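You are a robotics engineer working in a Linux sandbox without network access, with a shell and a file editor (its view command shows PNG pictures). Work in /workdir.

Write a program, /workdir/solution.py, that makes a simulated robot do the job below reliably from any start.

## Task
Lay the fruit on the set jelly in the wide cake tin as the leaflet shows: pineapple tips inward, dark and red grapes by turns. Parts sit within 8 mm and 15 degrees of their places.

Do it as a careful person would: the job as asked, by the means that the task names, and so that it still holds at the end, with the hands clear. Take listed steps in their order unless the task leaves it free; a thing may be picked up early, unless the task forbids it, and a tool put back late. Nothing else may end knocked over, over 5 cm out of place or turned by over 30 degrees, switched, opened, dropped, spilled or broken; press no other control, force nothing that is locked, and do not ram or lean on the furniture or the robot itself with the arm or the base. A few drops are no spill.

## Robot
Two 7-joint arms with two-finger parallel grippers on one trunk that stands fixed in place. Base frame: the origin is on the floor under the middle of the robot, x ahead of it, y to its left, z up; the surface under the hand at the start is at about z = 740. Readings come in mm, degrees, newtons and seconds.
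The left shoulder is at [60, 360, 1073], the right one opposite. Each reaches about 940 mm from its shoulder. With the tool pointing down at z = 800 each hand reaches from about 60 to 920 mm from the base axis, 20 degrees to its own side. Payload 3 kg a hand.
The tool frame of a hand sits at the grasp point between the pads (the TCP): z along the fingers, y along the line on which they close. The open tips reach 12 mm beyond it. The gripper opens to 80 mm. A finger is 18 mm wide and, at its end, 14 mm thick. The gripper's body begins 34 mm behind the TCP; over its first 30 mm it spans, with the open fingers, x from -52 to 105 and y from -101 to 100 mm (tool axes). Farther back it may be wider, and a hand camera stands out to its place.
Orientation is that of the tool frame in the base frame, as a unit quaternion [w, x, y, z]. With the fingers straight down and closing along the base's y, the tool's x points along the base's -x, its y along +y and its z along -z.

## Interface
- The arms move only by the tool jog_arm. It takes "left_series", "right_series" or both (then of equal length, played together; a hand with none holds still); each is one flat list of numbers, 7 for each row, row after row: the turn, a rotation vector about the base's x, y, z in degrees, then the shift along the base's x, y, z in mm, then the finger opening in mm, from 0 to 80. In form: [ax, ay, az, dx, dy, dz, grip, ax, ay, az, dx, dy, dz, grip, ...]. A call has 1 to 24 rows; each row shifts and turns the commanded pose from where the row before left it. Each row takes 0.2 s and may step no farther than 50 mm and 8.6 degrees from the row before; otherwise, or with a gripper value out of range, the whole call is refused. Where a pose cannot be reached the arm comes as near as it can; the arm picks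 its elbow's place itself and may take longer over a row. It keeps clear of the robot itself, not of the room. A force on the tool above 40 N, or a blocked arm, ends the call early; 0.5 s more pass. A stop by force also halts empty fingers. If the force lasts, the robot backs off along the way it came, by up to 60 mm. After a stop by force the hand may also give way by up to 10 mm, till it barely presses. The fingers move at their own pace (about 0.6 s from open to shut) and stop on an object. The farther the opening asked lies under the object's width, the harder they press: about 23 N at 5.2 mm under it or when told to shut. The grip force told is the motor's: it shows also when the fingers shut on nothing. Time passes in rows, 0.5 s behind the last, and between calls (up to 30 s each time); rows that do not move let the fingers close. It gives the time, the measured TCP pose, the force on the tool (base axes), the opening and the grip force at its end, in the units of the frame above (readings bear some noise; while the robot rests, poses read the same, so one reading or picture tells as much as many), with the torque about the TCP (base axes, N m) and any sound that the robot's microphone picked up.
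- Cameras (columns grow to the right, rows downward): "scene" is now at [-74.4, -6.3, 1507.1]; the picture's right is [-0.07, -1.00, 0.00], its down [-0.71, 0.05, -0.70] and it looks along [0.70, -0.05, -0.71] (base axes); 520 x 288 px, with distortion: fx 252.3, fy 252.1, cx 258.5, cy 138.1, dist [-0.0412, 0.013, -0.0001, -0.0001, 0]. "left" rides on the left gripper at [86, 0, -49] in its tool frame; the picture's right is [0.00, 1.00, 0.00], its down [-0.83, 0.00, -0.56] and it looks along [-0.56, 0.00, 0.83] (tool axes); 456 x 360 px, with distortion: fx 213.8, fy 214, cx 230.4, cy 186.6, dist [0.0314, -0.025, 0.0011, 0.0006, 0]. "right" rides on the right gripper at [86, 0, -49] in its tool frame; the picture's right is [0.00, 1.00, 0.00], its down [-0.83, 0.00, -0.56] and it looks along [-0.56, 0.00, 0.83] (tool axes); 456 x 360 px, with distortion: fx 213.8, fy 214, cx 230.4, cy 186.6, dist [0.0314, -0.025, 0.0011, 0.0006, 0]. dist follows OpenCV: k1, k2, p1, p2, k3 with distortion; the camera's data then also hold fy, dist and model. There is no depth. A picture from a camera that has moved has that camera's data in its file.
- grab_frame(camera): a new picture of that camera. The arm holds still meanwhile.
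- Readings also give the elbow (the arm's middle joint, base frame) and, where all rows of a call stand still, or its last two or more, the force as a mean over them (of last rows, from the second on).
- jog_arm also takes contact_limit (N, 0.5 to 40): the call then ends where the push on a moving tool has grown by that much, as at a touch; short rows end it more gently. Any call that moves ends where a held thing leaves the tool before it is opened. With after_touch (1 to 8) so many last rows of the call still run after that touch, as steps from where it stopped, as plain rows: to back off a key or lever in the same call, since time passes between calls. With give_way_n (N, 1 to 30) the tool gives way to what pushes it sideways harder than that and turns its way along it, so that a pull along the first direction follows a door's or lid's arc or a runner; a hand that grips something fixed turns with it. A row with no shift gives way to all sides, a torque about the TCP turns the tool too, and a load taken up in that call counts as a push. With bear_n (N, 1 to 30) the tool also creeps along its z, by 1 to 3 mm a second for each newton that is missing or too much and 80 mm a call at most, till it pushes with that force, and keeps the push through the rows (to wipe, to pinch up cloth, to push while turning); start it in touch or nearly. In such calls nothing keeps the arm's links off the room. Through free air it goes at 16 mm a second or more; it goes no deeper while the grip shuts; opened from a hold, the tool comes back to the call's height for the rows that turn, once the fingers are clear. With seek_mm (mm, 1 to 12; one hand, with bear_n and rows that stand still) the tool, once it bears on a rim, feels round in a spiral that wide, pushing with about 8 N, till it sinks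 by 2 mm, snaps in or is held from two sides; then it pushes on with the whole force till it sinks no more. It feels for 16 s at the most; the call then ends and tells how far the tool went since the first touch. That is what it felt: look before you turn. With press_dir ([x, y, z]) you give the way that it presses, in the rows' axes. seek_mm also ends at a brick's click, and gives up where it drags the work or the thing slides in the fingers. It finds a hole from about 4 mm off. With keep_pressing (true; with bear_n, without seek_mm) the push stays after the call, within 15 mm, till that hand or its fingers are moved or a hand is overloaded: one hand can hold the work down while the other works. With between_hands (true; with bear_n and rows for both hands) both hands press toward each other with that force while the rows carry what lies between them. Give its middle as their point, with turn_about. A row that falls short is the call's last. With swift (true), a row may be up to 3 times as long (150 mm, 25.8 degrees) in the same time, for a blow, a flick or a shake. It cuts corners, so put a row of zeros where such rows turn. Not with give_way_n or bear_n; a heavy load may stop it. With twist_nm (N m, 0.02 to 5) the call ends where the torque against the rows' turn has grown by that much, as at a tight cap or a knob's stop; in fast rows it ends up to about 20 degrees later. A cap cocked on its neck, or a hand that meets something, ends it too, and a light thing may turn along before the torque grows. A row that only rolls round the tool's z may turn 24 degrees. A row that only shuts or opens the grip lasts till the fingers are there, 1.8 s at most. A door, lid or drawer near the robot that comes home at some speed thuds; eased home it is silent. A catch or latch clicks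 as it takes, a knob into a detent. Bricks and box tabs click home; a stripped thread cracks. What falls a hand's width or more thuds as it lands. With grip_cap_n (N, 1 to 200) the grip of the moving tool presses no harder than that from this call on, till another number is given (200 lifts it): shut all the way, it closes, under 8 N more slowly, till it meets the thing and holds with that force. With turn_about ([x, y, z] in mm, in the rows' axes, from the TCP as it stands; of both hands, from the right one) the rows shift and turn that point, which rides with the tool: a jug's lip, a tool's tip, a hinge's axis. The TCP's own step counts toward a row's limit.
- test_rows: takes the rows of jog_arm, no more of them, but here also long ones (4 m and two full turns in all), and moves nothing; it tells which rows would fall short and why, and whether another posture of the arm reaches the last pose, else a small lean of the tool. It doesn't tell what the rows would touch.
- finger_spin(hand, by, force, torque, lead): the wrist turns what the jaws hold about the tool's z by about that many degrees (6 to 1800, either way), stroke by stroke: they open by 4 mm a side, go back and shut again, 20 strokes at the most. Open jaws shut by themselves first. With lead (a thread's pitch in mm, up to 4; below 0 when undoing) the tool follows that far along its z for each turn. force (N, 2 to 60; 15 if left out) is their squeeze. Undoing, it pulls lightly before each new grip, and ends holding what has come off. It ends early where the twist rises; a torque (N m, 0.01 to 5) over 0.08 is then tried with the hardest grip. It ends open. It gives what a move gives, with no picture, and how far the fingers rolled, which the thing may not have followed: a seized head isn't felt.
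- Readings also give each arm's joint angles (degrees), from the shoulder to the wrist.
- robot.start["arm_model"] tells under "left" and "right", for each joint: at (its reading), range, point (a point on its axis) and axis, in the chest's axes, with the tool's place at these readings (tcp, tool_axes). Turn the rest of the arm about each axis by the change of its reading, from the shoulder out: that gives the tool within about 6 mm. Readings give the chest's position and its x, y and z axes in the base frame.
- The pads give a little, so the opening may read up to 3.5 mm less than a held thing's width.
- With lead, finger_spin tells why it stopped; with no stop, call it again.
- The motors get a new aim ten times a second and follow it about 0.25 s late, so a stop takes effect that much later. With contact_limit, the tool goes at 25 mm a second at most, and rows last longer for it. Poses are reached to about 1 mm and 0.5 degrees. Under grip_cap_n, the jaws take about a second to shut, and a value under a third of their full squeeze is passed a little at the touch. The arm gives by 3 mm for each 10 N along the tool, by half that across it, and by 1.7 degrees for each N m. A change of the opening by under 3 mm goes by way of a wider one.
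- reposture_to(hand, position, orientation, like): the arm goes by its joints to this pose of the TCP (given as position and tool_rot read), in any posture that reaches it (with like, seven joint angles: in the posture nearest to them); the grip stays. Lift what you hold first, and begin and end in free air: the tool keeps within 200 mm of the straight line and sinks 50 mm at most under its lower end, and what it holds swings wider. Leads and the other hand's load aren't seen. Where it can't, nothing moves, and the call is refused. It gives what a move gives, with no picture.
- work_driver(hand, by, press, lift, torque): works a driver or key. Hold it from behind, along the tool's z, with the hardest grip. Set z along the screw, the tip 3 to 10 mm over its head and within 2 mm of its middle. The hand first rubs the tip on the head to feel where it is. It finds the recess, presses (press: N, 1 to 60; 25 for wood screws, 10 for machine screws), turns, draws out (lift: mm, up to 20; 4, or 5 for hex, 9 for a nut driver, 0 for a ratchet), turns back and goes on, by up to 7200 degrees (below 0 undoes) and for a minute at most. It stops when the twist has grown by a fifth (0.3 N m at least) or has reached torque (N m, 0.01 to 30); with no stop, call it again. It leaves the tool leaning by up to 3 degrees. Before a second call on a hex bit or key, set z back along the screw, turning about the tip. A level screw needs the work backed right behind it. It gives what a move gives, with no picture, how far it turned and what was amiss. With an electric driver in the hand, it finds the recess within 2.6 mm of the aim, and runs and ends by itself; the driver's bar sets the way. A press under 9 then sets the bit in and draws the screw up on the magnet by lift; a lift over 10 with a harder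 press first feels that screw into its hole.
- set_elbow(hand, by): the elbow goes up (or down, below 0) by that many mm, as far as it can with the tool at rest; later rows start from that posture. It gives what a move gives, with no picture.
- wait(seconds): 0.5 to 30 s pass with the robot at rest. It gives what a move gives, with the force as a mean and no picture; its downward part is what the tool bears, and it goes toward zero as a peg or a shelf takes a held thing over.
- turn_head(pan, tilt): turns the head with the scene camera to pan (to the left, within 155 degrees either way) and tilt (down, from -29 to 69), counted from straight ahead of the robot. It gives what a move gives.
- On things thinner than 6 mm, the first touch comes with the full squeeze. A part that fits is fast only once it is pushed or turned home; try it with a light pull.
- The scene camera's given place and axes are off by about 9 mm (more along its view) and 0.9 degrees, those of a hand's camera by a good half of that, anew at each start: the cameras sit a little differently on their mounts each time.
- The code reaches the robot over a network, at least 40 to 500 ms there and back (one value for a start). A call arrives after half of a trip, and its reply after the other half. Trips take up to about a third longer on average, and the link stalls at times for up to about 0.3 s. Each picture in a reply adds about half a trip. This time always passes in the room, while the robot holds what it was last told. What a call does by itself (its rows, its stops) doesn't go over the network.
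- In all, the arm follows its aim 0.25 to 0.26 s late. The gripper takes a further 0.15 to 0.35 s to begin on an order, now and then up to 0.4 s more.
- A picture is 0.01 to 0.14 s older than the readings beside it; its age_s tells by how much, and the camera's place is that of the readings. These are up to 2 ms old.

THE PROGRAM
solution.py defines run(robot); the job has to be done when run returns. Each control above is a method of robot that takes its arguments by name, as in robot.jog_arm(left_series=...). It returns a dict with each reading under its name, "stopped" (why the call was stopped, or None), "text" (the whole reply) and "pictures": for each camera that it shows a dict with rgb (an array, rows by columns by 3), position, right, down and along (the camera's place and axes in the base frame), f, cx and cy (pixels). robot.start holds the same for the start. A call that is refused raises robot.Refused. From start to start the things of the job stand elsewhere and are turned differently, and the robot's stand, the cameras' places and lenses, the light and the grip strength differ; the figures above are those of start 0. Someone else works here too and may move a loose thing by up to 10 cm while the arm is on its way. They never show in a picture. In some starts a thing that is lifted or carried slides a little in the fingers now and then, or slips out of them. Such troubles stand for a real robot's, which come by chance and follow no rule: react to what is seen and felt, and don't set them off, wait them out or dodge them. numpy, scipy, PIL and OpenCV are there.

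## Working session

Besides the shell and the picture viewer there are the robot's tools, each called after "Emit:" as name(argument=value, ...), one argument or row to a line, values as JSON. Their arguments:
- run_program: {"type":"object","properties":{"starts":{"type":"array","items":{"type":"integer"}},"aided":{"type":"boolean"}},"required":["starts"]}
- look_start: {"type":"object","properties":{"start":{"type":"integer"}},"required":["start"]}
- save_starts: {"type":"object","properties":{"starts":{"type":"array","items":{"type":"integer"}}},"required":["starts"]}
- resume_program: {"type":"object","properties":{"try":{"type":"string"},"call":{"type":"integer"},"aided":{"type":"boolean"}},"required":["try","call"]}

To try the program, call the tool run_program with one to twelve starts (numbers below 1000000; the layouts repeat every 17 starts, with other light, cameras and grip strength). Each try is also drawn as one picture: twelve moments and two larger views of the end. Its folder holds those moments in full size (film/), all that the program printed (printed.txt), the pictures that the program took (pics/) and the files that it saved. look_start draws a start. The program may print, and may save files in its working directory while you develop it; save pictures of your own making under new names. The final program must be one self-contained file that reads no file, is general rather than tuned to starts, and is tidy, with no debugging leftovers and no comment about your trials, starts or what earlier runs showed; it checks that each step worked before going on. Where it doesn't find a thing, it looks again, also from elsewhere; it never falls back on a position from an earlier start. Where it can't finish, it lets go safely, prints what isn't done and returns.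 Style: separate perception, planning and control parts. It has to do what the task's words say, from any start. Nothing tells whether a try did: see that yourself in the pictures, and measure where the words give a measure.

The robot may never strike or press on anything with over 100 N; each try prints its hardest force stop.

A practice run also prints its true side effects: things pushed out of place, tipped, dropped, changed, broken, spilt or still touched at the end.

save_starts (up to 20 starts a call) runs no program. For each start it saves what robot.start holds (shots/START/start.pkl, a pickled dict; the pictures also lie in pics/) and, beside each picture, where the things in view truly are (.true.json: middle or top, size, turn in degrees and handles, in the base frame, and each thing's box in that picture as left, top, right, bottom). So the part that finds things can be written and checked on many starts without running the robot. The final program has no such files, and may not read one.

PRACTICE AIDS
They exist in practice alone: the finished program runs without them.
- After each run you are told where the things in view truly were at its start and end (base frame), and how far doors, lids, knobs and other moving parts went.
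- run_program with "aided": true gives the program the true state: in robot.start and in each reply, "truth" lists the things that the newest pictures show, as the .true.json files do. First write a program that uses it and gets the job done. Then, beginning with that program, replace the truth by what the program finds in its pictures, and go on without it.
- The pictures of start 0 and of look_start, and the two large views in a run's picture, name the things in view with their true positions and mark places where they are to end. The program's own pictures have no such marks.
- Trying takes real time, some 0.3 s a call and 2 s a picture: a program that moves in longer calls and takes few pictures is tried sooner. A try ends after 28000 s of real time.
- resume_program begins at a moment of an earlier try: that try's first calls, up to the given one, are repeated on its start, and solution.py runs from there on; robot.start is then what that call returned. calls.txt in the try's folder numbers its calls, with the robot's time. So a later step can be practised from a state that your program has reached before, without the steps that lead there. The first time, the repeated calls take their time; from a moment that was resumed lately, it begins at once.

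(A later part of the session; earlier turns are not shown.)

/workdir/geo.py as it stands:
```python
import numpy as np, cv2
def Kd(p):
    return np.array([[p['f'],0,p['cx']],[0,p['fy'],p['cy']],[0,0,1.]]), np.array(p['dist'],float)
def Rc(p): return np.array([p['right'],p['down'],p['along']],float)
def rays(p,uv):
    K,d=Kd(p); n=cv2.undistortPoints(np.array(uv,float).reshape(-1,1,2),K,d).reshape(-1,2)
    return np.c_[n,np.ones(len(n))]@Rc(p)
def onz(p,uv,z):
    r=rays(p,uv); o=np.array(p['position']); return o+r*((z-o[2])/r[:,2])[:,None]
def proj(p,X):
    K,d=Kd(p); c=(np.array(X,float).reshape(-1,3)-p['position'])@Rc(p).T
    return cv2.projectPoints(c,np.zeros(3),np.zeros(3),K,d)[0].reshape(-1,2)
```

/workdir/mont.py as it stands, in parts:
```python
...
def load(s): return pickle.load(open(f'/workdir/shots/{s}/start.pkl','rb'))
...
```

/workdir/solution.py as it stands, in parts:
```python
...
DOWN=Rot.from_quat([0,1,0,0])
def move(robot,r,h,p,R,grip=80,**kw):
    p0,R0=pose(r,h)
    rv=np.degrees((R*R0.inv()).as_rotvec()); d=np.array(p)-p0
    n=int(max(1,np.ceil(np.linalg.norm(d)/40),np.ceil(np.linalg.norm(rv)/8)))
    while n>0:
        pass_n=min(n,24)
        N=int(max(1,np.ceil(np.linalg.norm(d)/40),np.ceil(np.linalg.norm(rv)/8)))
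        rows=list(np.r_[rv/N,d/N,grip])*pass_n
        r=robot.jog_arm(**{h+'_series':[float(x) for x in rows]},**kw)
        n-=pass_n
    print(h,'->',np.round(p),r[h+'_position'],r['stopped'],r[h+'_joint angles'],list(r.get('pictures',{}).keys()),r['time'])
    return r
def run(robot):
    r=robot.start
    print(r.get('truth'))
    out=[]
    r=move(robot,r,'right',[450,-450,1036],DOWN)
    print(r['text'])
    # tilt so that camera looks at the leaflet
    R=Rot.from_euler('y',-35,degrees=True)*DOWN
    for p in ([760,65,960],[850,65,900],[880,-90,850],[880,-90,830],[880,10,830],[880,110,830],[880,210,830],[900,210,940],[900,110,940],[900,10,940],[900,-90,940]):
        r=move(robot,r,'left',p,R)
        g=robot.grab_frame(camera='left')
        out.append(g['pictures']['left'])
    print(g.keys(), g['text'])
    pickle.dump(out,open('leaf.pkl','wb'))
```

View /workdir/tmp/a.png

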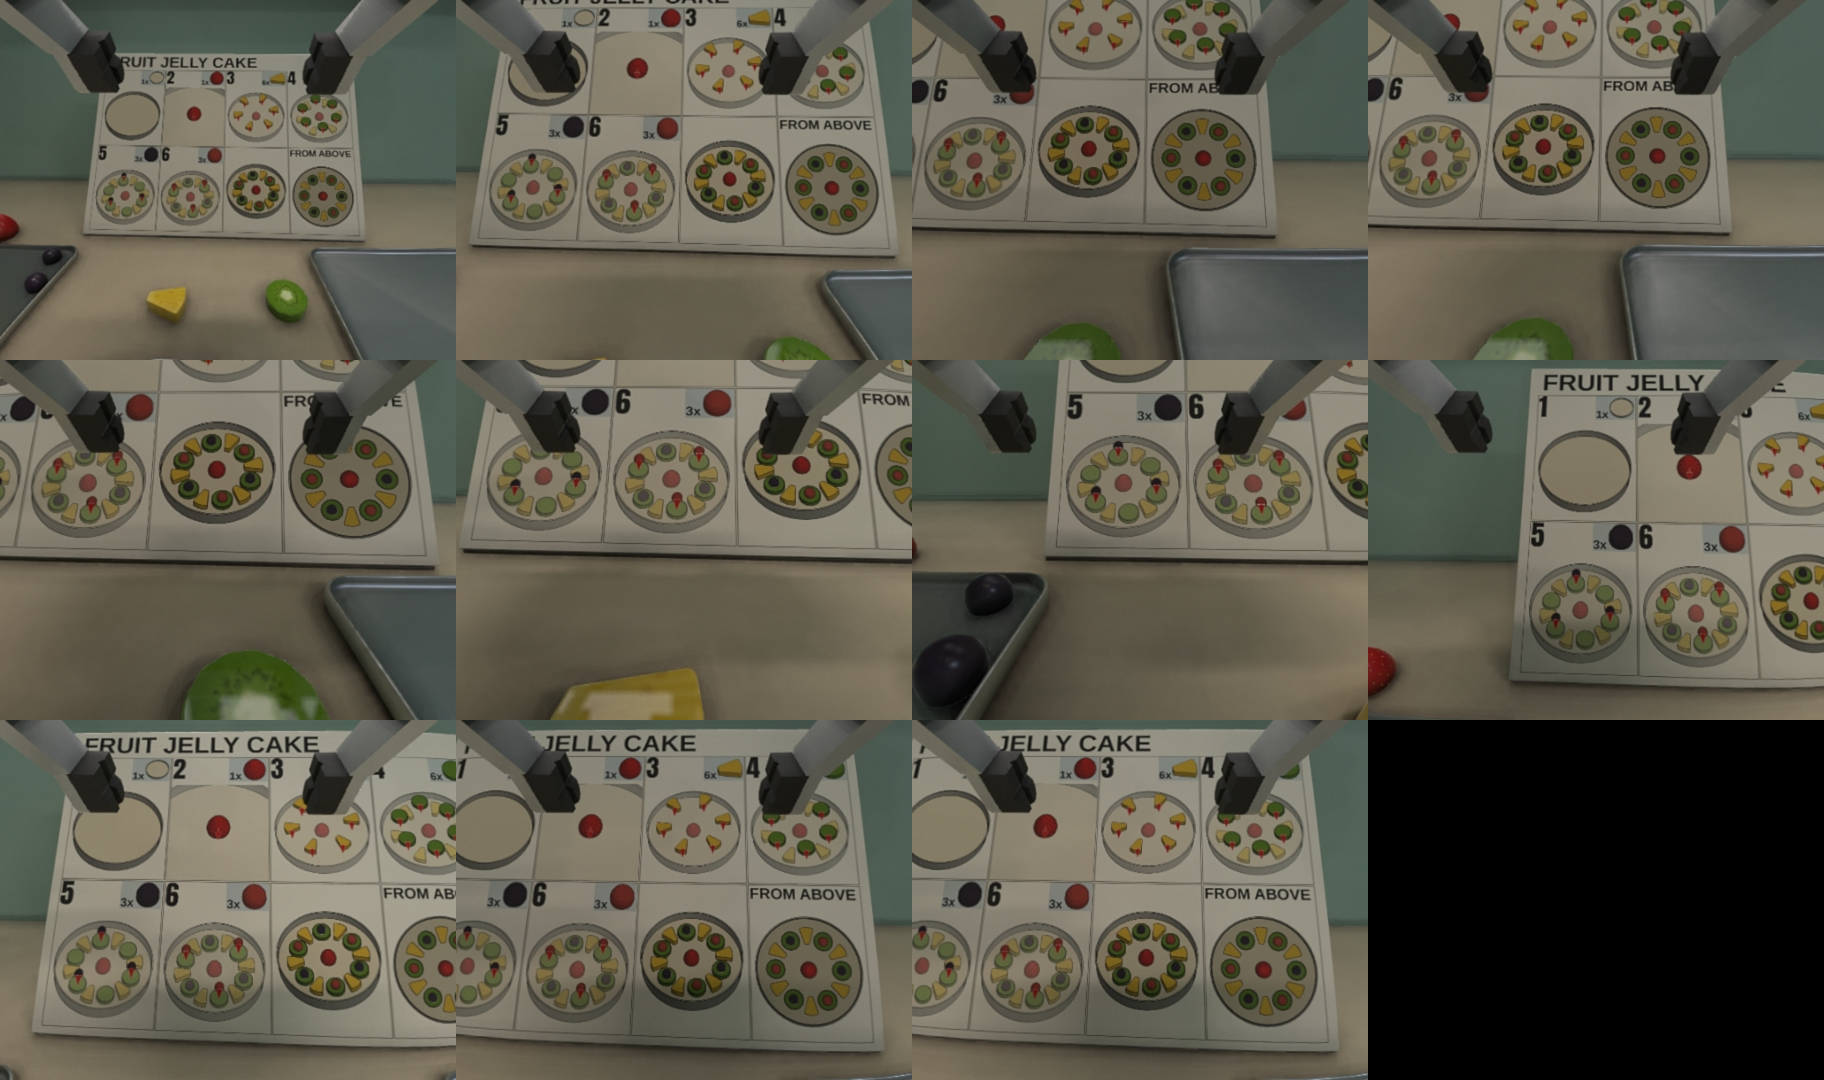

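View /workdir/runs/003_start0/film.png

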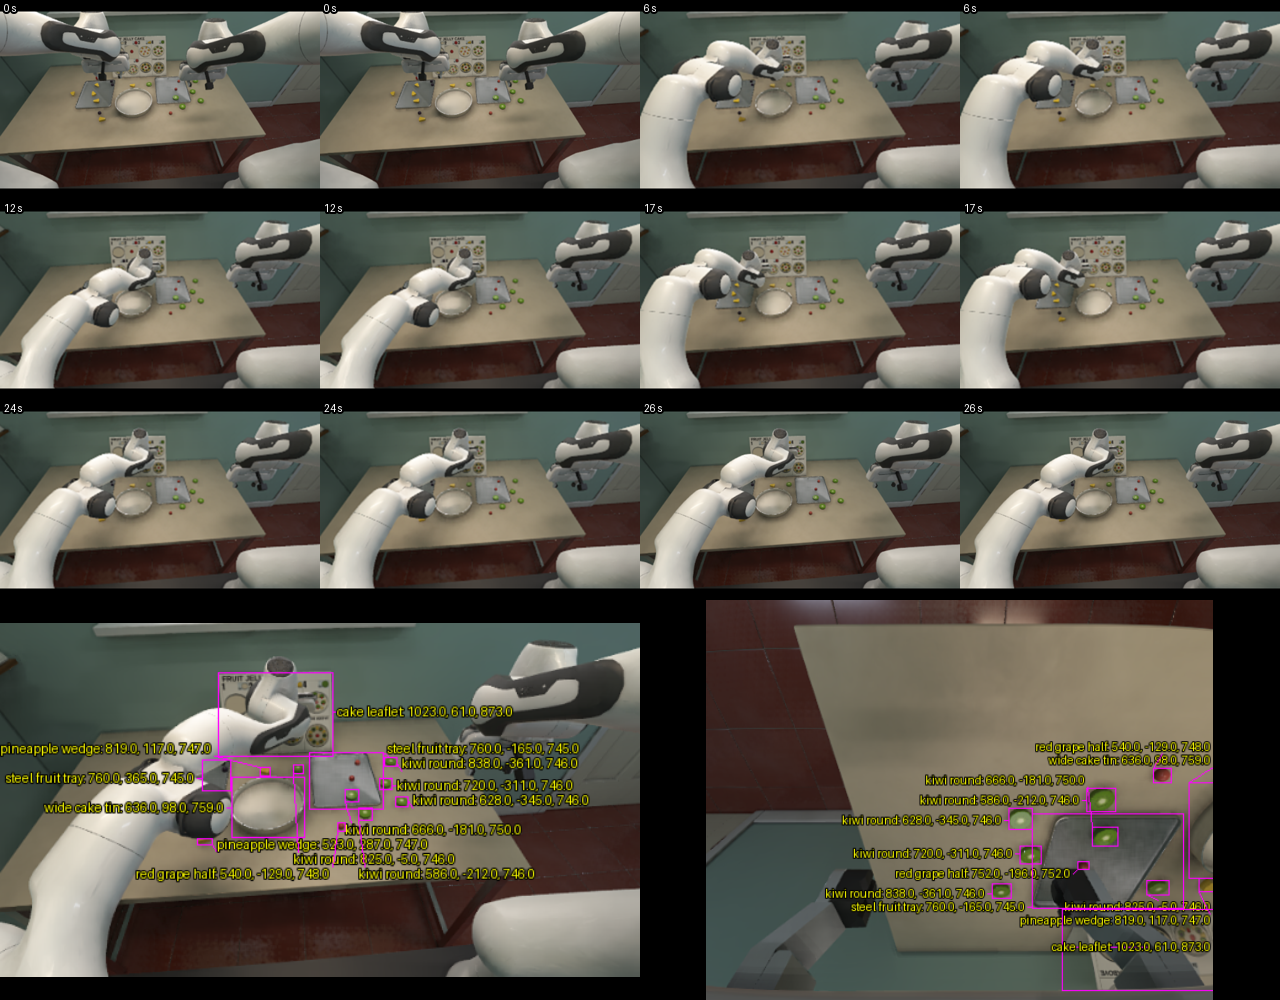

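```bash
cd /workdir; ls runs/003_start0/film; python3 - <<'E'
import re
s=open('solution.py').read()
i=s.index('def run(')
s=s[:i]+'''def run(robot):
    r=robot.start
    out=[]
    r=move(robot,r,'left',[450,450,1036],DOWN)
    R=Rot.from_euler('y',-40,degrees=True)*DOWN
    for p in ([760,-95,960],[880,-95,880],[920,-95,865],[940,-95,850],[955,-95,845],[955,-85,840],[945,-105,850],[930,10,860],[950,10,950],[970,10,950],[970,110,950],[970,-90,950],[800,-90,950]):
        r=move(robot,r,'right',p,R)
        r=move(robot,r,'right',p,R)
        g=robot.grab_frame(camera='right')
        out.append(g['pictures']['right'])
    print([ (t['name'],t['centre'],t['size'],t['yaw'],t['tilt']) for t in g['truth']])
    pickle.dump(out,open('leaf.pkl','wb'))
'''
open('solution.py','w').write(s)
E
```

```text
00_0s.png
01_0s.png
02_6s.png
03_6s.png
04_12s.png
05_12s.png
06_17s.png
07_17s.png
08_24s.png
09_24s.png
10_26s.png
11_26s.png
```

Emit:
run_program(
  starts=[0],
  aided=true,
)

```text
start 0: the program ran to its end; ended at 40 s after 40 calls; force stops 0; side effects: none; picture: runs/004_start0/film.png
truly, at the start (base frame, mm): wide cake tin middle [636.0, 98.0, 759.0], turned -6.0 degrees; pineapple wedge middle [750.0, 385.0, 751.0], turned -155.0 degrees; kiwi round middle [720.0, -311.0, 746.0], turned -96.0 degrees; pineapple wedge middle [675.0, 350.0, 751.0], turned -84.0 degrees; kiwi round middle [838.0, -361.0, 746.0], turned 66.0 degrees; pineapple wedge middle [837.0, 376.0, 751.0], turned 42.0 degrees; kiwi round middle [628.0, -345.0, 746.0], turned -127.0 degrees; pineapple wedge middle [523.0, 287.0, 747.0], turned 87.0 degrees; kiwi round middle [825.0, -5.0, 746.0], turned 113.0 degrees; pineapple wedge middle [819.0, 117.0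, 747.0], turned -96.0 degrees; kiwi round middle [666.0, -181.0, 750.0], turned -72.0 degrees; pineapple wedge middle [762.0, 533.0, 747.0], turned 23.0 degrees; kiwi round middle [586.0, -212.0, 746.0], turned -131.0 degrees; dark grape half middle [576.0, 313.0, 748.0], turned 6.0 degrees; red grape half middle [838.0, -232.0, 752.0], turned -1.0 degrees; dark grape half middle [880.0, 279.0, 752.0], turned 65.0 degrees
truly, at the end (base frame, mm): wide cake tin middle [636.0, 98.0, 759.0], turned -6.0 degrees; pineapple wedge middle [750.0, 385.0, 751.0], turned -155.0 degrees; kiwi round middle [720.0, -311.0, 746.0], turned -96.0 degrees; pineapple wedge middle [675.0, 350.0, 751.0], turned -84.0 degrees; kiwi round middle [838.0, -361.0, 746.0], turned 66.0 degrees; pineapple wedge middle [837.0, 376.0, 751.0], turned 42.0 degrees; kiwi round middle [628.0, -345.0, 746.0], turned -127.0 degrees; pineapple wedge middle [523.0, 287.0, 747.0], turned 87.0 degrees; kiwi round middle [825.0, -5.0, 746.0], turned 113.0 degrees; pineapple wedge middle [819.0, 117.0, 747.0], turned -96.0 degrees; kiwi round middle [666.0, -181.0, 750.0], turned -72.0 degrees; pineapple wedge middle [762.0, 533.0, 747.0], turned 23.0 degrees; kiwi round middle [586.0, -212.0, 746.0], turned -131.0 degrees; dark grape half middle [576.0, 313.0, 748.0], turned 6.0 degrees; red grape half middle [838.0, -232.0, 752.0], turned -1.0 degrees; dark grape half middle [880.0, 279.0, 752.0], turned 65.0 degrees
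8.3, 32.4, 33.5] [] 22.0
right -> [ 945 -105  850] [928.6, -97.3, 857.1] None [16.5, 83.4, 3.9, 27.6, -25.7, 32.2, 32.7] [] 23.1
right -> [930  10 860] [927.9, -95.0, 857.2] None [20.6, 82.5, -8.8, 29.8, -10.0, 30.5, 29.2] [] 24.8
right -> [930  10 860] [926.5, -89.7, 858.1] None [20.7, 84.6, -9.1, 25.6, -9.6, 32.7, 29.2] [] 25.8
right -> [950  10 950] [925.8, -86.8, 860.8] None [20.8, 85.4, -9.1, 23.9, -9.6, 33.6, 29.2] [] 27.3
right -> [950  10 950] [924.8, -83.9, 863.9] None [21.0, 85.6, -9.0, 22.9, -9.7, 34.4, 29.4] [] 28.3
right -> [970  10 950] [925.0, -82.2, 865.6] None [21.7, 83.5, -10.2, 26.6, -8.7, 32.8, 29.5] [] 29.8
right -> [970  10 950] [924.9, -81.5, 866.3] None [21.7, 83.5, -10.3, 26.6, -8.6, 32.8, 29.5] [] 30.8
right -> [970 110 950] [924.3, -79.3, 867.5] None [21.9, 83.3, -10.4, 26.7, -8.6, 33.0, 29.7] [] 32.2
right -> [970 110 950] [923.8, -77.2, 868.7] None [22.1, 83.7, -10.7, 25.9, -8.2, 33.4, 29.7] [] 33.2
right -> [970 -90 950] [924.9, -78.5, 873.2] None [22.0, 83.2, -10.6, 26.2, -8.1, 33.7, 29.4] [] 34.7
right -> [970 -90 950] [925.9, -79.9, 877.7] None [22.8, 81.8, -12.7, 28.4, -5.5, 32.9, 28.6] [] 35.7
right -> [800 -90 950] [802.3, -88.1, 953.1] None [41.8, 41.4, -25.2, 95.2, -4.8, 9.6, 32.3] [] 38.3
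right -> [800 -90 950] [800.5, -89.4, 950.4] None [42.3, 41.4, -25.8, 95.6, -5.0, 9.7, 32.7] [] 39.3
[('wide cake tin', [636.0, 98.0, 759.0], [236.0, 236.0, 38.0], -6.0, 0), ('pineapple wedge', [750.0, 385.0, 751.0], [38.0, 29.0, 15.0], -155.0, 0), ('kiwi round', [720.0, -311.0, 746.0], [42.0, 42.0, 12.0], -96.0, 0), ('pineapple wedge', [675.0, 350.0, 751.0], [38.0, 29.0, 15.0], -84.0, 0), ('kiwi round', [838.0, -361.0, 746.0], [42.0, 42.0, 12.0], 66.0, 0), ('pineapple wedge', [837.0, 376.0, 751.0], [38.0, 29.0, 15.0], 42.0, 0), ('kiwi round', [628.0, -345.0, 746.0], [42.0, 42.0, 12.0], -127.0, 0), ('pineapple wedge', [523.0, 287.0, 747.0], [38.0, 29.0, 15.0], 87.0, 0), ('kiwi round', [825.0, -5.0, 746.0], [42.0, 42.0, 12.0], 113.0, 0), ('pineapple wedge', [819.0, 117.0, 747.0], [38.0, 29.0, 15.0], -96.0, 0), ('kiwi round', [666.0, -181.0, 750.0], [42.0, 42.0, 12.0], -72.0, 0), ('pineapple wedge', [762.0, 533.0, 747.0], [38.0, 29.0, 15.0], 23.0, 0), ('kiwi round', [586.0, -212.0, 746.0], [42.0, 42.0, 12.0], -131.0, 0), ('dark grape half', [576.0, 313.0, 748.0], [21.0, 21.0, 16.0], 6.0, 0), ('red grape half', [838.0, -232.0, 752.0], [21.0, 21.0, 16.0], -1.0, 0), ('dark grape half', [880.0, 279.0, 752.0], [21.0, 21.0, 16.0], 65.0, 0)]
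```

```bash
cd /workdir; python3 -c "
import pickle,cv2,numpy as np
L=pickle.load(open('runs/004_start0/leaf.pkl','rb'))
ims=[p['rgb'][::-1,::-1,::-1] for p in L[1:7]]
cv2.imwrite('tmp/a.png',np.vstack([np.hstack(ims[i:i+3]) for i in (0,3)]))
"
```

```text
(no output)
```

View /workdir/tmp/a.png

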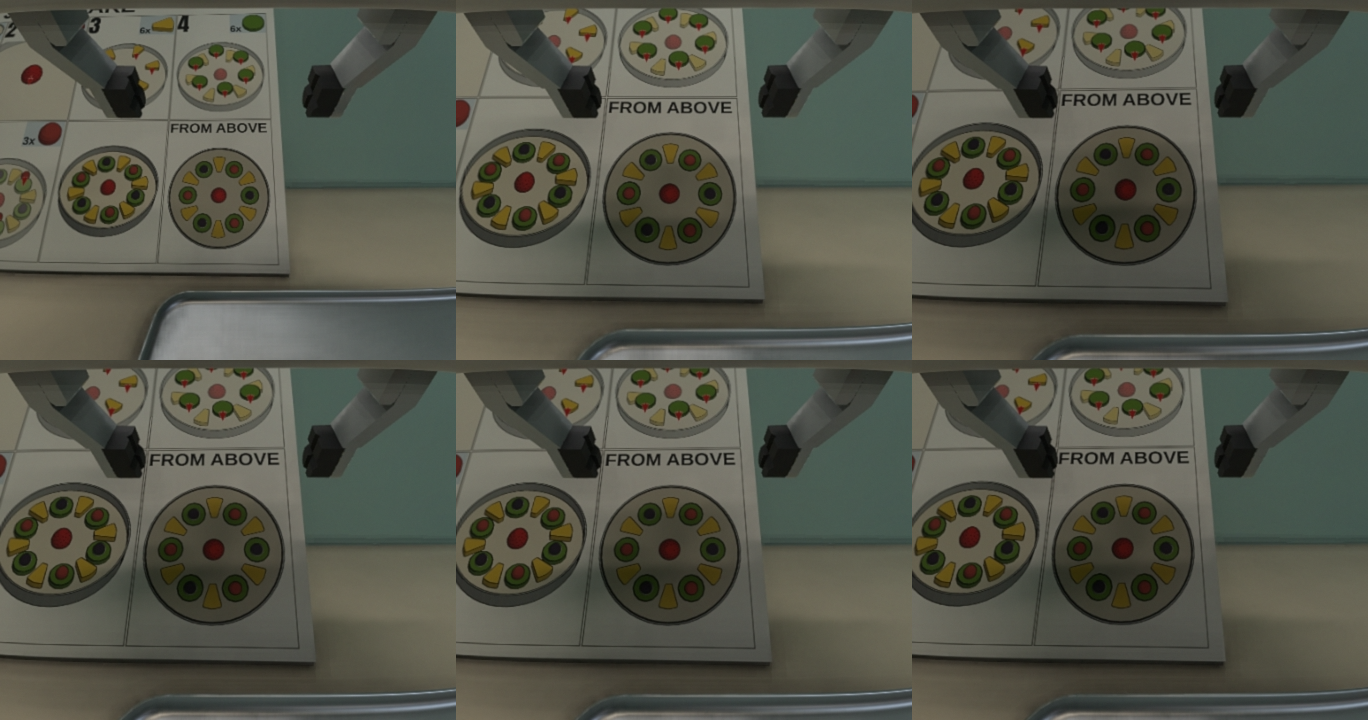

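```bash
cd /workdir; cat > leafm.py <<'E'
import pickle,cv2,numpy as np
from geo import *
L=pickle.load(open('runs/004_start0/leaf.pkl','rb'))
# approx grape positions in flipped image 3 (idx 3) : dark (1105,154)...
p=L[3]
pts=np.array([[1105,154],[1147,155],[1168,190],[1147,229],[1102,228],[1082,190]],float)-[912,0]
pts=np.array([455,359])-pts
S=4.0;N=1100
ang=np.radians([120,60,0,-60,-120,180]); dst=np.c_[N/2+S*75*np.cos(ang),N/2-S*75*np.sin(ang)]
def warp(p,H):
    K,d=Kd(p)
    u,v=np.meshgrid(np.arange(N),np.arange(N))
    n=cv2.perspectiveTransform(np.dstack([u,v]).astype(np.float64),np.linalg.inv(H)).reshape(-1,2)
    uv=cv2.projectPoints(np.c_[n,np.ones(len(n))],np.zeros(3),np.zeros(3),K,d)[0].reshape(N,N,2).astype(np.float32)
    return cv2.remap(p['rgb'],uv[...,0],uv[...,1],cv2.INTER_CUBIC)
K,d=Kd(p)
n=cv2.undistortPoints(pts.reshape(-1,1,2),K,d).reshape(-1,2)
H,_=cv2.findHomography(n,dst)
for it in range(4):
    im=warp(p,H).astype(float)
    g=(im[...,1]-im[...,0])/(im.sum(2)+1)
    m=(cv2.GaussianBlur(g,(0,0),3)>0.06).astype(np.uint8)
    cs,_=cv2.findContours(m,cv2.RETR_EXTERNAL,cv2.CHAIN_APPROX_NONE)
    E=[cv2.fitEllipse(c) for c in cs if len(c)>200]
    c=np.array([min(E,key=lambda e:np.hypot(*(np.array(e[0])-q)))[0] for q in dst])
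    H2,_=cv2.findHomography(c,dst); H=H2@H
print([np.round(np.array(e[1])/S,1) for e in E], np.round((c-dst)/S,2))
ref=warp(p,H)
acc=[ref.astype(np.float32)]
sift=cv2.SIFT_create()
for q in L[2:11]:
    if q is p: continue
    # init through plane transfer using camera poses
    Kq,dq=Kd(q)
    k1,d1=sift.detectAndCompute(cv2.resize(cv2.cvtColor(p['rgb'],cv2.COLOR_RGB2GRAY),None,fx=2,fy=2)*2,None);k2,d2=sift.detectAndCompute(cv2.resize(cv2.cvtColor(q['rgb'],cv2.COLOR_RGB2GRAY),None,fx=2,fy=2)*2,None)
    ms=[a for a,b in cv2.BFMatcher().knnMatch(d1,d2,2) if a.distance<0.7*b.distance]
    a=cv2.undistortPoints((np.array([k1[m.queryIdx].pt for m in ms])/2-.25).reshape(-1,1,2),K,d); b=cv2.undistortPoints((np.array([k2[m.trainIdx].pt for m in ms])/2-.25).reshape(-1,1,2),Kq,dq)
    G,_=cv2.findHomography(b,a,cv2.RANSAC,0.004)
    w=warp(q,H@G)
    W=np.eye(3,dtype=np.float32)
    cc,W=cv2.findTransformECC(ref.mean(2).astype(np.float32),w.mean(2).astype(np.float32),W,cv2.MOTION_HOMOGRAPHY,(3,50,1e-5),None,5)
    if cc>0.95: acc.append(cv2.warpPerspective(w,W,(N,N),flags=cv2.INTER_LINEAR+cv2.WARP_INVERSE_MAP).astype(np.float32))
print(len(acc))
av=np.mean(acc,0); np.save('tmp/leaf.npy',av)
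cv2.imwrite('tmp/a.png',np.clip(av*2.2,0,255)[...,::-1].astype(np.uint8))
E
python3 leafm.py
```

```text
[array([41.6, 42.2]), array([42.8, 43.3]), array([40.5, 41.2]), array([41.7, 42. ]), array([40.5, 40.7]), array([40.6, 40.9])] [[ 0.08 -0.12]
 [-0.1   0.06]
 [ 0.03 -0.02]
 [ 0.03  0.04]
 [-0.04 -0.11]
 [-0.01  0.16]]
9
```

View /workdir/tmp/a.png

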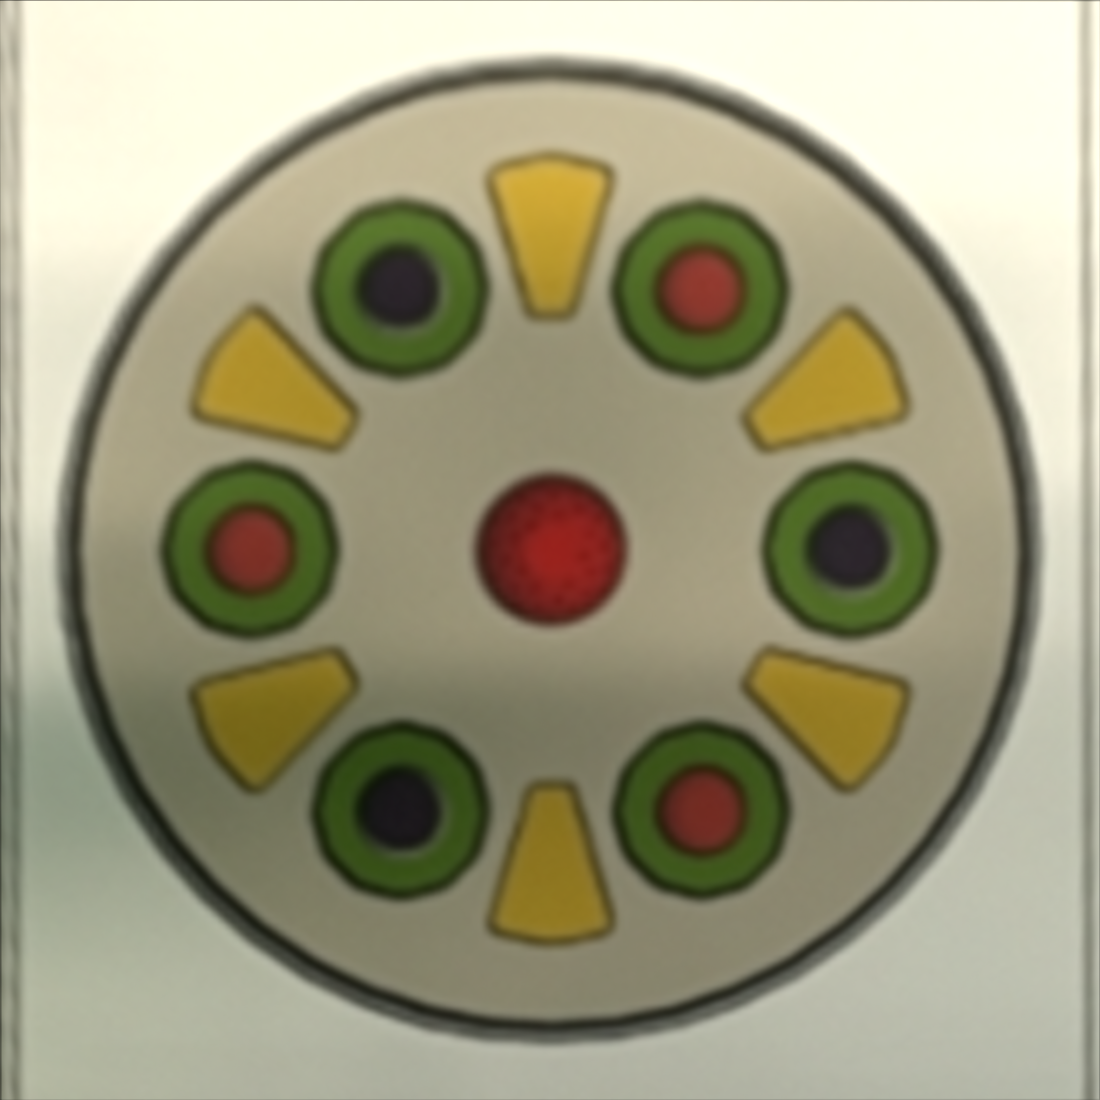

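```bash
cd /workdir
python3 - <<'E'
s=open('solution.py').read()
i=s.index('def run(')
s=s[:i].replace("    print(h,'->',np.round(p),r[h+'_position'],r['stopped'],r[h+'_joint angles'],list(r.get('pictures',{}).keys()),r['time'])\n","    print(h,'->',np.round(p),r[h+'_position'],r['stopped'],r['time'])\n")+'''def run(robot):
    r=robot.start
    r=move(robot,r,'left',[636,98,900],DOWN)
    for i in range(3):
        r=robot.wait(seconds=0.5); print(r['left_position'],r['left_tool_rot'],r['left_force'],r['time'])
    r=robot.jog_arm(left_series=[0,0,0,0,0,0,80]); print('zero',r['left_position'],r['time'])
    r=robot.jog_arm(left_series=[0,0,0,40,0,0,80]*3); print('120',r['left_position'],r['time'])
    r=robot.jog_arm(left_series=[0,0,0,0,0,0,80]*3); print('zero',r['left_position'],r['time'])
    r=robot.jog_arm(left_series=[0,0,0,-40,0,0,80]*3+[0,0,0,0,0,0,80]*3); print('-120',r['left_position'],r['time'])
    r=robot.jog_arm(left_series=[0,0,0,1,0,0,80]); print('1',r['left_position'],r['time'])
    r=robot.jog_arm(left_series=[0,0,0,1,0,0,80]); print('1',r['left_position'],r['time'])
    r=robot.jog_arm(left_series=[0,0,0,-2,0,0,80]); print('-2',r['left_position'],r['time'])
    t=robot.test_rows(left_series=[0,0,0,300,300,-140,80]); print({k:v for k,v in t.items() if k!='truth'})
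    t=robot.test_rows(left_series=[0,0,0,100,0,0,80,0,0,170,0,0,0,80]); print({k:v for k,v in t.items() if k!='truth'})
    t=robot.test_rows(left_series=[0,0,-170,0,0,0,80]); print({k:v for k,v in t.items() if k!='truth'})
    r=move(robot,r,'left',[636,98,795],DOWN,20)
    r=robot.jog_arm(left_series=[0,0,0,0,0,-2,20]*22,contact_limit=1.5); print(r['text'][:330], r.keys())
    r=robot.wait(seconds=1); print(r['left_position'],r['left_force'])
    g=robot.grab_frame(camera='left')
    r=move(robot,r,'left',[636,98,900],DOWN,20)
    r=move(robot,r,'left',[450,150,900],DOWN,20)
    r=move(robot,r,'left',[450,150,775],DOWN,20)
    r=robot.jog_arm(left_series=[0,0,0,0,0,-1.5,20]*22,contact_limit=1.5); print(r['left_position'],r['left_force'],r['stopped'])
    r=robot.wait(seconds=1); print(r['left_position'],r['left_force'])
    r=move(robot,r,'left',[450,150,900],DOWN,20)
    r=move(robot,r,'left',[750,250,1000],DOWN,80)
    g=robot.grab_frame(camera='left')
    print([ (t['name'],t['centre'],t['size'],t['yaw'],t['tilt']) for t in g['truth'] if t['name'][:4] not in ('pine','kiwi')])
'''
open('solution.py','w').write(s)
E
```

```text
(no output)
```

Emit:
run_program(
  starts=[0],
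  aided=true,
)

```text
start 0: the program ran to its end; ended at 40 s after 26 calls; force stops 0; side effects: none; picture: runs/005_start0/film.png
truly, at the start (base frame, mm): wide cake tin middle [636.0, 98.0, 759.0], turned -6.0 degrees; pineapple wedge middle [750.0, 385.0, 751.0], turned -155.0 degrees; kiwi round middle [720.0, -311.0, 746.0], turned -96.0 degrees; pineapple wedge middle [675.0, 350.0, 751.0], turned -84.0 degrees; kiwi round middle [838.0, -361.0, 746.0], turned 66.0 degrees; pineapple wedge middle [837.0, 376.0, 751.0], turned 42.0 degrees; kiwi round middle [628.0, -345.0, 746.0], turned -127.0 degrees; pineapple wedge middle [523.0, 287.0, 747.0], turned 87.0 degrees; kiwi round middle [825.0, -5.0, 746.0], turned 113.0 degrees; pineapple wedge middle [819.0, 117.0, 747.0], turned -96.0 degrees; kiwi round middle [666.0, -181.0, 750.0], turned -72.0 degrees; pineapple wedge middle [762.0, 533.0, 747.0], turned 23.0 degrees; kiwi round middle [586.0, -212.0, 746.0], turned -131.0 degrees; dark grape half middle [576.0, 313.0, 748.0], turned 6.0 degrees; red grape half middle [838.0, -232.0, 752.0], turned -1.0 degrees; dark grape half middle [880.0, 279.0, 752.0], turned 65.0 degrees
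truly, at the end (base frame, mm): wide cake tin middle [636.0, 98.0, 759.0], turned -6.0 degrees; pineapple wedge middle [750.0, 385.0, 751.0], turned -155.0 degrees; kiwi round middle [720.0, -311.0, 746.0], turned -96.0 degrees; pineapple wedge middle [675.0, 350.0, 751.0], turned -84.0 degrees; kiwi round middle [838.0, -361.0, 746.0], turned 66.0 degrees; pineapple wedge middle [837.0, 376.0, 751.0], turned 42.0 degrees; kiwi round middle [628.0, -345.0, 746.0], turned -127.0 degrees; pineapple wedge middle [523.0, 287.0, 747.0], turned 87.0 degrees; kiwi round middle [825.0, -5.0, 746.0], turned 113.0 degrees; pineapple wedge middle [819.0, 117.0, 747.0], turned -96.0 degrees; kiwi round middle [666.0, -181.0, 750.0], turned -72.0 degrees; pineapple wedge middle [762.0, 533.0, 747.0], turned 23.0 degrees; kiwi round middle [586.0, -212.0, 746.0], turned -131.0 degrees; dark grape half middle [576.0, 313.0, 748.0], turned 6.0 degrees; red grape half middle [838.0, -232.0, 752.0], turned -1.0 degrees; dark grape half middle [880.0, 279.0, 752.0], turned 65.0 degrees
t: row 1 (row 1: the arm is stretched; short by 108.0 mm and 0.0 degrees; no clear posture reaches the last pose from here)', 'left hand would fall short': 'row 1 (row 1: the arm is stretched; short by 108.0 mm and 0.0 degrees; no clear posture reaches the last pose from here)', 'pictures': {}}
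{'stopped': None, 'text': 'left hand would fall short: row 2 (row 2: joint 7 at its end (1 is at the shoulder); short by 1.0 mm and 41.0 degrees; another posture of the arm reaches the last pose)', 'left hand would fall short': 'row 2 (row 2: joint 7 at its end (1 is at the shoulder); short by 1.0 mm and 41.0 degrees; another posture of the arm reaches the last pose)', 'pictures': {}}
{'stopped': None, 'text': 'every row is in reach', 'every row is in reach': '', 'pictures': {}}
left -> [636  98 795] [636.5, 96.5, 795.3] None 17.6
time: 21.4
left_position: [636.5, 96.9, 768.2]
left_tool_rot: [0.002, -0.001, 1.0, 0.001]
left_force: [-0.5, 0.5, -0.2]
left_wrist_torque: [0.03, 0.01, -0.01]
left_gripper_width: 20.2
left_grasp_force: 0.2
left_joint angles: [19.9, 41.5, 4.6, 106.4, -6.0, 32.3, 28.6]
left_elbow: [311.5, 261.7, 1254.2]
right_position: [468.9, -23 dict_keys(['stopped', 'text', 'time', 'left_position', 'left_tool_rot', 'left_force', 'left_wrist_torque', 'left_gripper_width', 'left_grasp_force', 'left_joint angles', 'left_elbow', 'right_position', 'right_tool_rot', 'right_force', 'right_wrist_torque', 'right_gripper_width', 'right_grasp_force', 'right_joint angles', 'right_elbow', "left joints allow a turn about the tool's z of", 'chest position', 'chest axes', 'head pan, tilt', 'stopped in row 15 (left hand)', 'truth', 'pictures'])
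[636.5, 96.8, 768.2] [0.5, 0.5, -0.6]
left -> [636  98 900] [635.0, 97.7, 901.9] None 25.3
left -> [450 150 900] [454.1, 149.1, 899.5] None 27.3
left -> [450 150 775] [446.8, 151.3, 776.8] None 28.9
[447.4, 153.2, 752.7] [0.6, -0.3, -0.7] stopped in row 17 (left hand): the force on the tool changed by as much as was asked; the commanded pose now lies on the row's line, as far along as the tool got
[447.5, 153.2, 752.7] [-0.7, -0.3, 0.2]
left -> [450 150 900] [448.0, 150.8, 900.5] None 36.5
left -> [ 750  250 1000] [753.7, 248.3, 998.1] None 39.2
[('wide cake tin', [636.0, 98.0, 759.0], [236.0, 236.0, 38.0], -6.0, 0), ('dark grape half', [576.0, 313.0, 748.0], [21.0, 21.0, 16.0], 6.0, 0), ('red grape half', [838.0, -232.0, 752.0], [21.0, 21.0, 16.0], -1.0, 0), ('dark grape half', [880.0, 279.0, 752.0], [21.0, 21.0, 16.0], 65.0, 0)]
```

```bash
cd /workdir; head -c 3500 $(ls -d runs/* | tail -1)/printed.txt
```

```text
left -> [636  98 900] [634.5, 97.5, 898.1] None 1.9
[634.4, 97.5, 897.7] [0.0, -0.001, 1.0, 0.0] [-0.9, 1.0, -0.7] 3.2
[634.4, 97.5, 897.6] [0.0, -0.001, 1.0, 0.0] [0.0, 0.2, -0.3] 4.5
[634.4, 97.5, 897.6] [0.0, -0.001, 1.0, 0.0] [0.7, 0.3, -0.2] 5.8
zero [634.4, 97.5, 897.6] 6.8
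120 [757.4, 99.1, 902.5] 8.2
zero [757.0, 99.3, 901.9] 9.6
-120 [634.6, 99.8, 898.3] 11.6
1 [635.6, 98.8, 898.8] 12.6
1 [637.1, 99.6, 897.9] 13.6
-2 [635.6, 98.4, 899.4] 14.7
{'stopped': None, 'text': 'left hand would fall short: row 1 (row 1: the arm is stretched; short by 108.0 mm and 0.0 degrees; no clear posture reaches the last pose from here)', 'left hand would fall short': 'row 1 (row 1: the arm is stretched; short by 108.0 mm and 0.0 degrees; no clear posture reaches the last pose from here)', 'pictures': {}}
{'stopped': None, 'text': 'left hand would fall short: row 2 (row 2: joint 7 at its end (1 is at the shoulder); short by 1.0 mm and 41.0 degrees; another posture of the arm reaches the last pose)', 'left hand would fall short': 'row 2 (row 2: joint 7 at its end (1 is at the shoulder); short by 1.0 mm and 41.0 degrees; another posture of the arm reaches the last pose)', 'pictures': {}}
{'stopped': None, 'text': 'every row is in reach', 'every row is in reach': '', 'pictures': {}}
left -> [636  98 795] [636.5, 96.5, 795.3] None 17.6
time: 21.4
left_position: [636.5, 96.9, 768.2]
left_tool_rot: [0.002, -0.001, 1.0, 0.001]
left_force: [-0.5, 0.5, -0.2]
left_wrist_torque: [0.03, 0.01, -0.01]
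left_gripper_width: 20.2
left_grasp_force: 0.2
left_joint angles: [19.9, 41.5, 4.6, 106.4, -6.0, 32.3, 28.6]
left_elbow: [311.5, 261.7, 1254.2]
right_position: [468.9, -23 dict_keys(['stopped', 'text', 'time', 'left_position', 'left_tool_rot', 'left_force', 'left_wrist_torque', 'left_gripper_width', 'left_grasp_force', 'left_joint angles', 'left_elbow', 'right_position', 'right_tool_rot', 'right_force', 'right_wrist_torque', 'right_gripper_width', 'right_grasp_force', 'right_joint angles', 'right_elbow', "left joints allow a turn about the tool's z of", 'chest position', 'chest axes', 'head pan, tilt', 'stopped in row 15 (left hand)', 'truth', 'pictures'])
[636.5, 96.8, 768.2] [0.5, 0.5, -0.6]
left -> [636  98 900] [635.0, 97.7, 901.9] None 25.3
left -> [450 150 900] [454.1, 149.1, 899.5] None 27.3
left -> [450 150 775] [446.8, 151.3, 776.8] None 28.9
[447.4, 153.2, 752.7] [0.6, -0.3, -0.7] stopped in row 17 (left hand): the force on the tool changed by as much as was asked; the commanded pose now lies on the row's line, as far along as the tool got
[447.5, 153.2, 752.7] [-0.7, -0.3, 0.2]
left -> [450 150 900] [448.0, 150.8, 900.5] None 36.5
left -> [ 750  250 1000] [753.7, 248.3, 998.1] None 39.2
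[('wide cake tin', [636.0, 98.0, 759.0], [236.0, 236.0, 38.0], -6.0, 0), ('dark grape half', [576.0, 313.0, 748.0], [21.0, 21.0, 16.0], 6.0, 0), ('red grape half', [838.0, -232.0, 752.0], [21.0, 21.0, 16.0], -1.0, 0), ('dark grape half', [880.0, 279.0, 752.0], [21.0, 21.0, 16.0], 65.0, 0)]
```

```bash
cd /workdir; cat > solution.py <<'E'
import numpy as np, pickle
from scipy.spatial.transform import Rotation as Rot
DOWN=Rot.from_quat([0,1,0,0])
def pose(r,h):
    q=r[h+'_tool_rot']; return np.array(r[h+'_position'],float), Rot.from_quat([q[1],q[2],q[3],q[0]])
def run(robot):
    h='left'; cp,cR=pose(robot.start,h); rng=np.random.default_rng(0); log=[]
    def go(p,R,ease=False,step=40,tail=0):
        nonlocal cp,cR
        rv=np.degrees((R*cR.inv()).as_rotvec()); d=np.array(p)-cp
        n=int(max(1,np.ceil(np.linalg.norm(d)/step),np.ceil(np.linalg.norm(rv)/8)))
        w=np.ones(n)
        if ease: w=np.r_[w,.6,.35,.18,.08,.03,.01]
        w=np.r_[w/w.sum(),np.zeros(tail)]
        for i in range(0,len(w),24):
            r=robot.jog_arm(left_series=[float(x) for k in w[i:i+24] for x in np.r_[rv*k,d*k,60]])
        cp,cR=np.array(p,float),R
        return r
    for mode in ('fast','ease','ease_tail'):
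        E=[]
        for k in range(10):
            p=np.array([rng.uniform(450,720),rng.uniform(100,500),rng.uniform(830,860)]); R=Rot.from_euler('z',rng.uniform(-90,90),degrees=True)*DOWN
            es=[]
            def err(r,p):
                mp,mR=pose(r,h); e=np.r_[mp-p,np.degrees((mR*R.inv()).as_rotvec())]; es.append(e); return e
            e=err(go(p,R,mode!='fast',tail=3*(mode=='ease_tail')),p)
            for j in range(2):
                e=err(go(cp-e[:3],cR),p)
            p2=p-[0,0,40]
            e=err(go(cp-[0,0,40],cR,mode!='fast',10),p2)
            for j in range(2):
                e=err(go(cp-e[:3]*0.7,cR),p2)
            E.append(es)
        E=np.array(E); log.append(E)
        print(mode); print(np.round(np.sqrt((E**2).mean(0)),2))
    pickle.dump(log,open('e.pkl','wb'))
E
```

```text
(no output)
```

Emit:
run_program(
  starts=[1],
)

```text
start 1: the program ran to its end; ended at 261 s after 181 calls; force stops 0; side effects: none; picture: runs/006_start1/film.png
truly, at the start (base frame, mm): wide cake tin middle [635.0, 150.0, 759.0], turned -90.0 degrees; pineapple wedge middle [561.0, 596.0, 747.0], turned -124.0 degrees; kiwi round middle [452.0, 3.0, 746.0], turned -47.0 degrees; pineapple wedge middle [431.0, 480.0, 747.0], turned -141.0 degrees; kiwi round middle [670.0, -320.0, 746.0], turned 42.0 degrees; pineapple wedge middle [776.0, 356.0, 751.0], turned 166.0 degrees; kiwi round middle [762.0, -24.0, 750.0], turned 50.0 degrees; pineapple wedge middle [439.0, 340.0, 747.0], turned -92.0 degrees; kiwi round middle [642.0, -101.0, 750.0], turned 156.0 degrees; pineapple wedge middle [686.0, 602.0, 747.0], turned 88.0 degrees; kiwi round middle [774.0, -171.0, 750.0], turned -154.0 degrees; pineapple wedge middle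 [730.0, 422.0, 751.0], turned 18.0 degrees; kiwi round middle [498.0, -133.0, 746.0], turned 80.0 degrees; dark grape half middle [673.0, 506.0, 752.0], turned 64.0 degrees; red grape half middle [572.0, -36.0, 752.0], turned 104.0 degrees; dark grape half middle [550.0, 395.0, 752.0], turned 59.0 degrees
truly, at the end (base frame, mm): wide cake tin middle [635.0, 150.0, 759.0], turned -90.0 degrees; pineapple wedge middle [561.0, 596.0, 747.0], turned -124.0 degrees; kiwi round middle [452.0, 3.0, 746.0], turned -47.0 degrees; pineapple wedge middle [431.0, 480.0, 747.0], turned -141.0 degrees; kiwi round middle [670.0, -320.0, 746.0], turned 42.0 degrees; pineapple wedge middle [776.0, 356.0, 751.0], turned 166.0 degrees; kiwi round middle [762.0, -24.0, 750.0], turned 50.0 degrees; pineapple wedge middle [439.0, 340.0, 747.0], turned -92.0 degrees; kiwi round middle [642.0, -101.0, 750.0], turned 156.0 degrees; pineapple wedge middle [686.0, 602.0, 747.0], turned 88.0 degrees; kiwi round middle [774.0, -171.0, 750.0], turned -154.0 degrees; pineapple wedge middle [730.0, 422.0, 751.0], turned 18.0 degrees; kiwi round middle [498.0, -133.0, 746.0], turned 80.0 degrees; dark grape half middle [673.0, 506.0, 752.0], turned 64.0 degrees; red grape half middle [572.0, -36.0, 752.0], turned 104.0 degrees; dark grape half middle [550.0, 395.0, 752.0], turned 59.0 degrees
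fast
[[0.78 0.56 1.65 0.16 0.14 0.22]
 [0.53 0.24 0.5  0.12 0.09 0.19]
 [0.19 0.48 0.35 0.12 0.1  0.19]
 [0.56 0.59 0.4  0.13 0.11 0.2 ]
 [0.27 0.45 0.52 0.13 0.11 0.19]
 [0.34 0.17 0.49 0.13 0.09 0.2 ]]
ease
[[1.05 0.75 1.7  0.16 0.09 0.17]
 [0.34 0.27 0.41 0.17 0.11 0.16]
 [0.37 0.43 0.47 0.16 0.09 0.17]
 [0.39 0.36 0.27 0.16 0.09 0.16]
 [0.42 0.45 0.41 0.16 0.09 0.17]
 [0.27 0.35 0.28 0.16 0.09 0.16]]
ease_tail
[[1.24 0.67 2.02 0.15 0.18 0.2 ]
 [0.47 0.43 0.57 0.15 0.17 0.2 ]
 [0.37 0.47 0.55 0.17 0.19 0.19]
 [0.49 0.31 0.7  0.15 0.18 0.19]
 [0.45 0.32 0.38 0.15 0.18 0.19]
 [0.32 0.47 0.52 0.15 0.16 0.22]]
```

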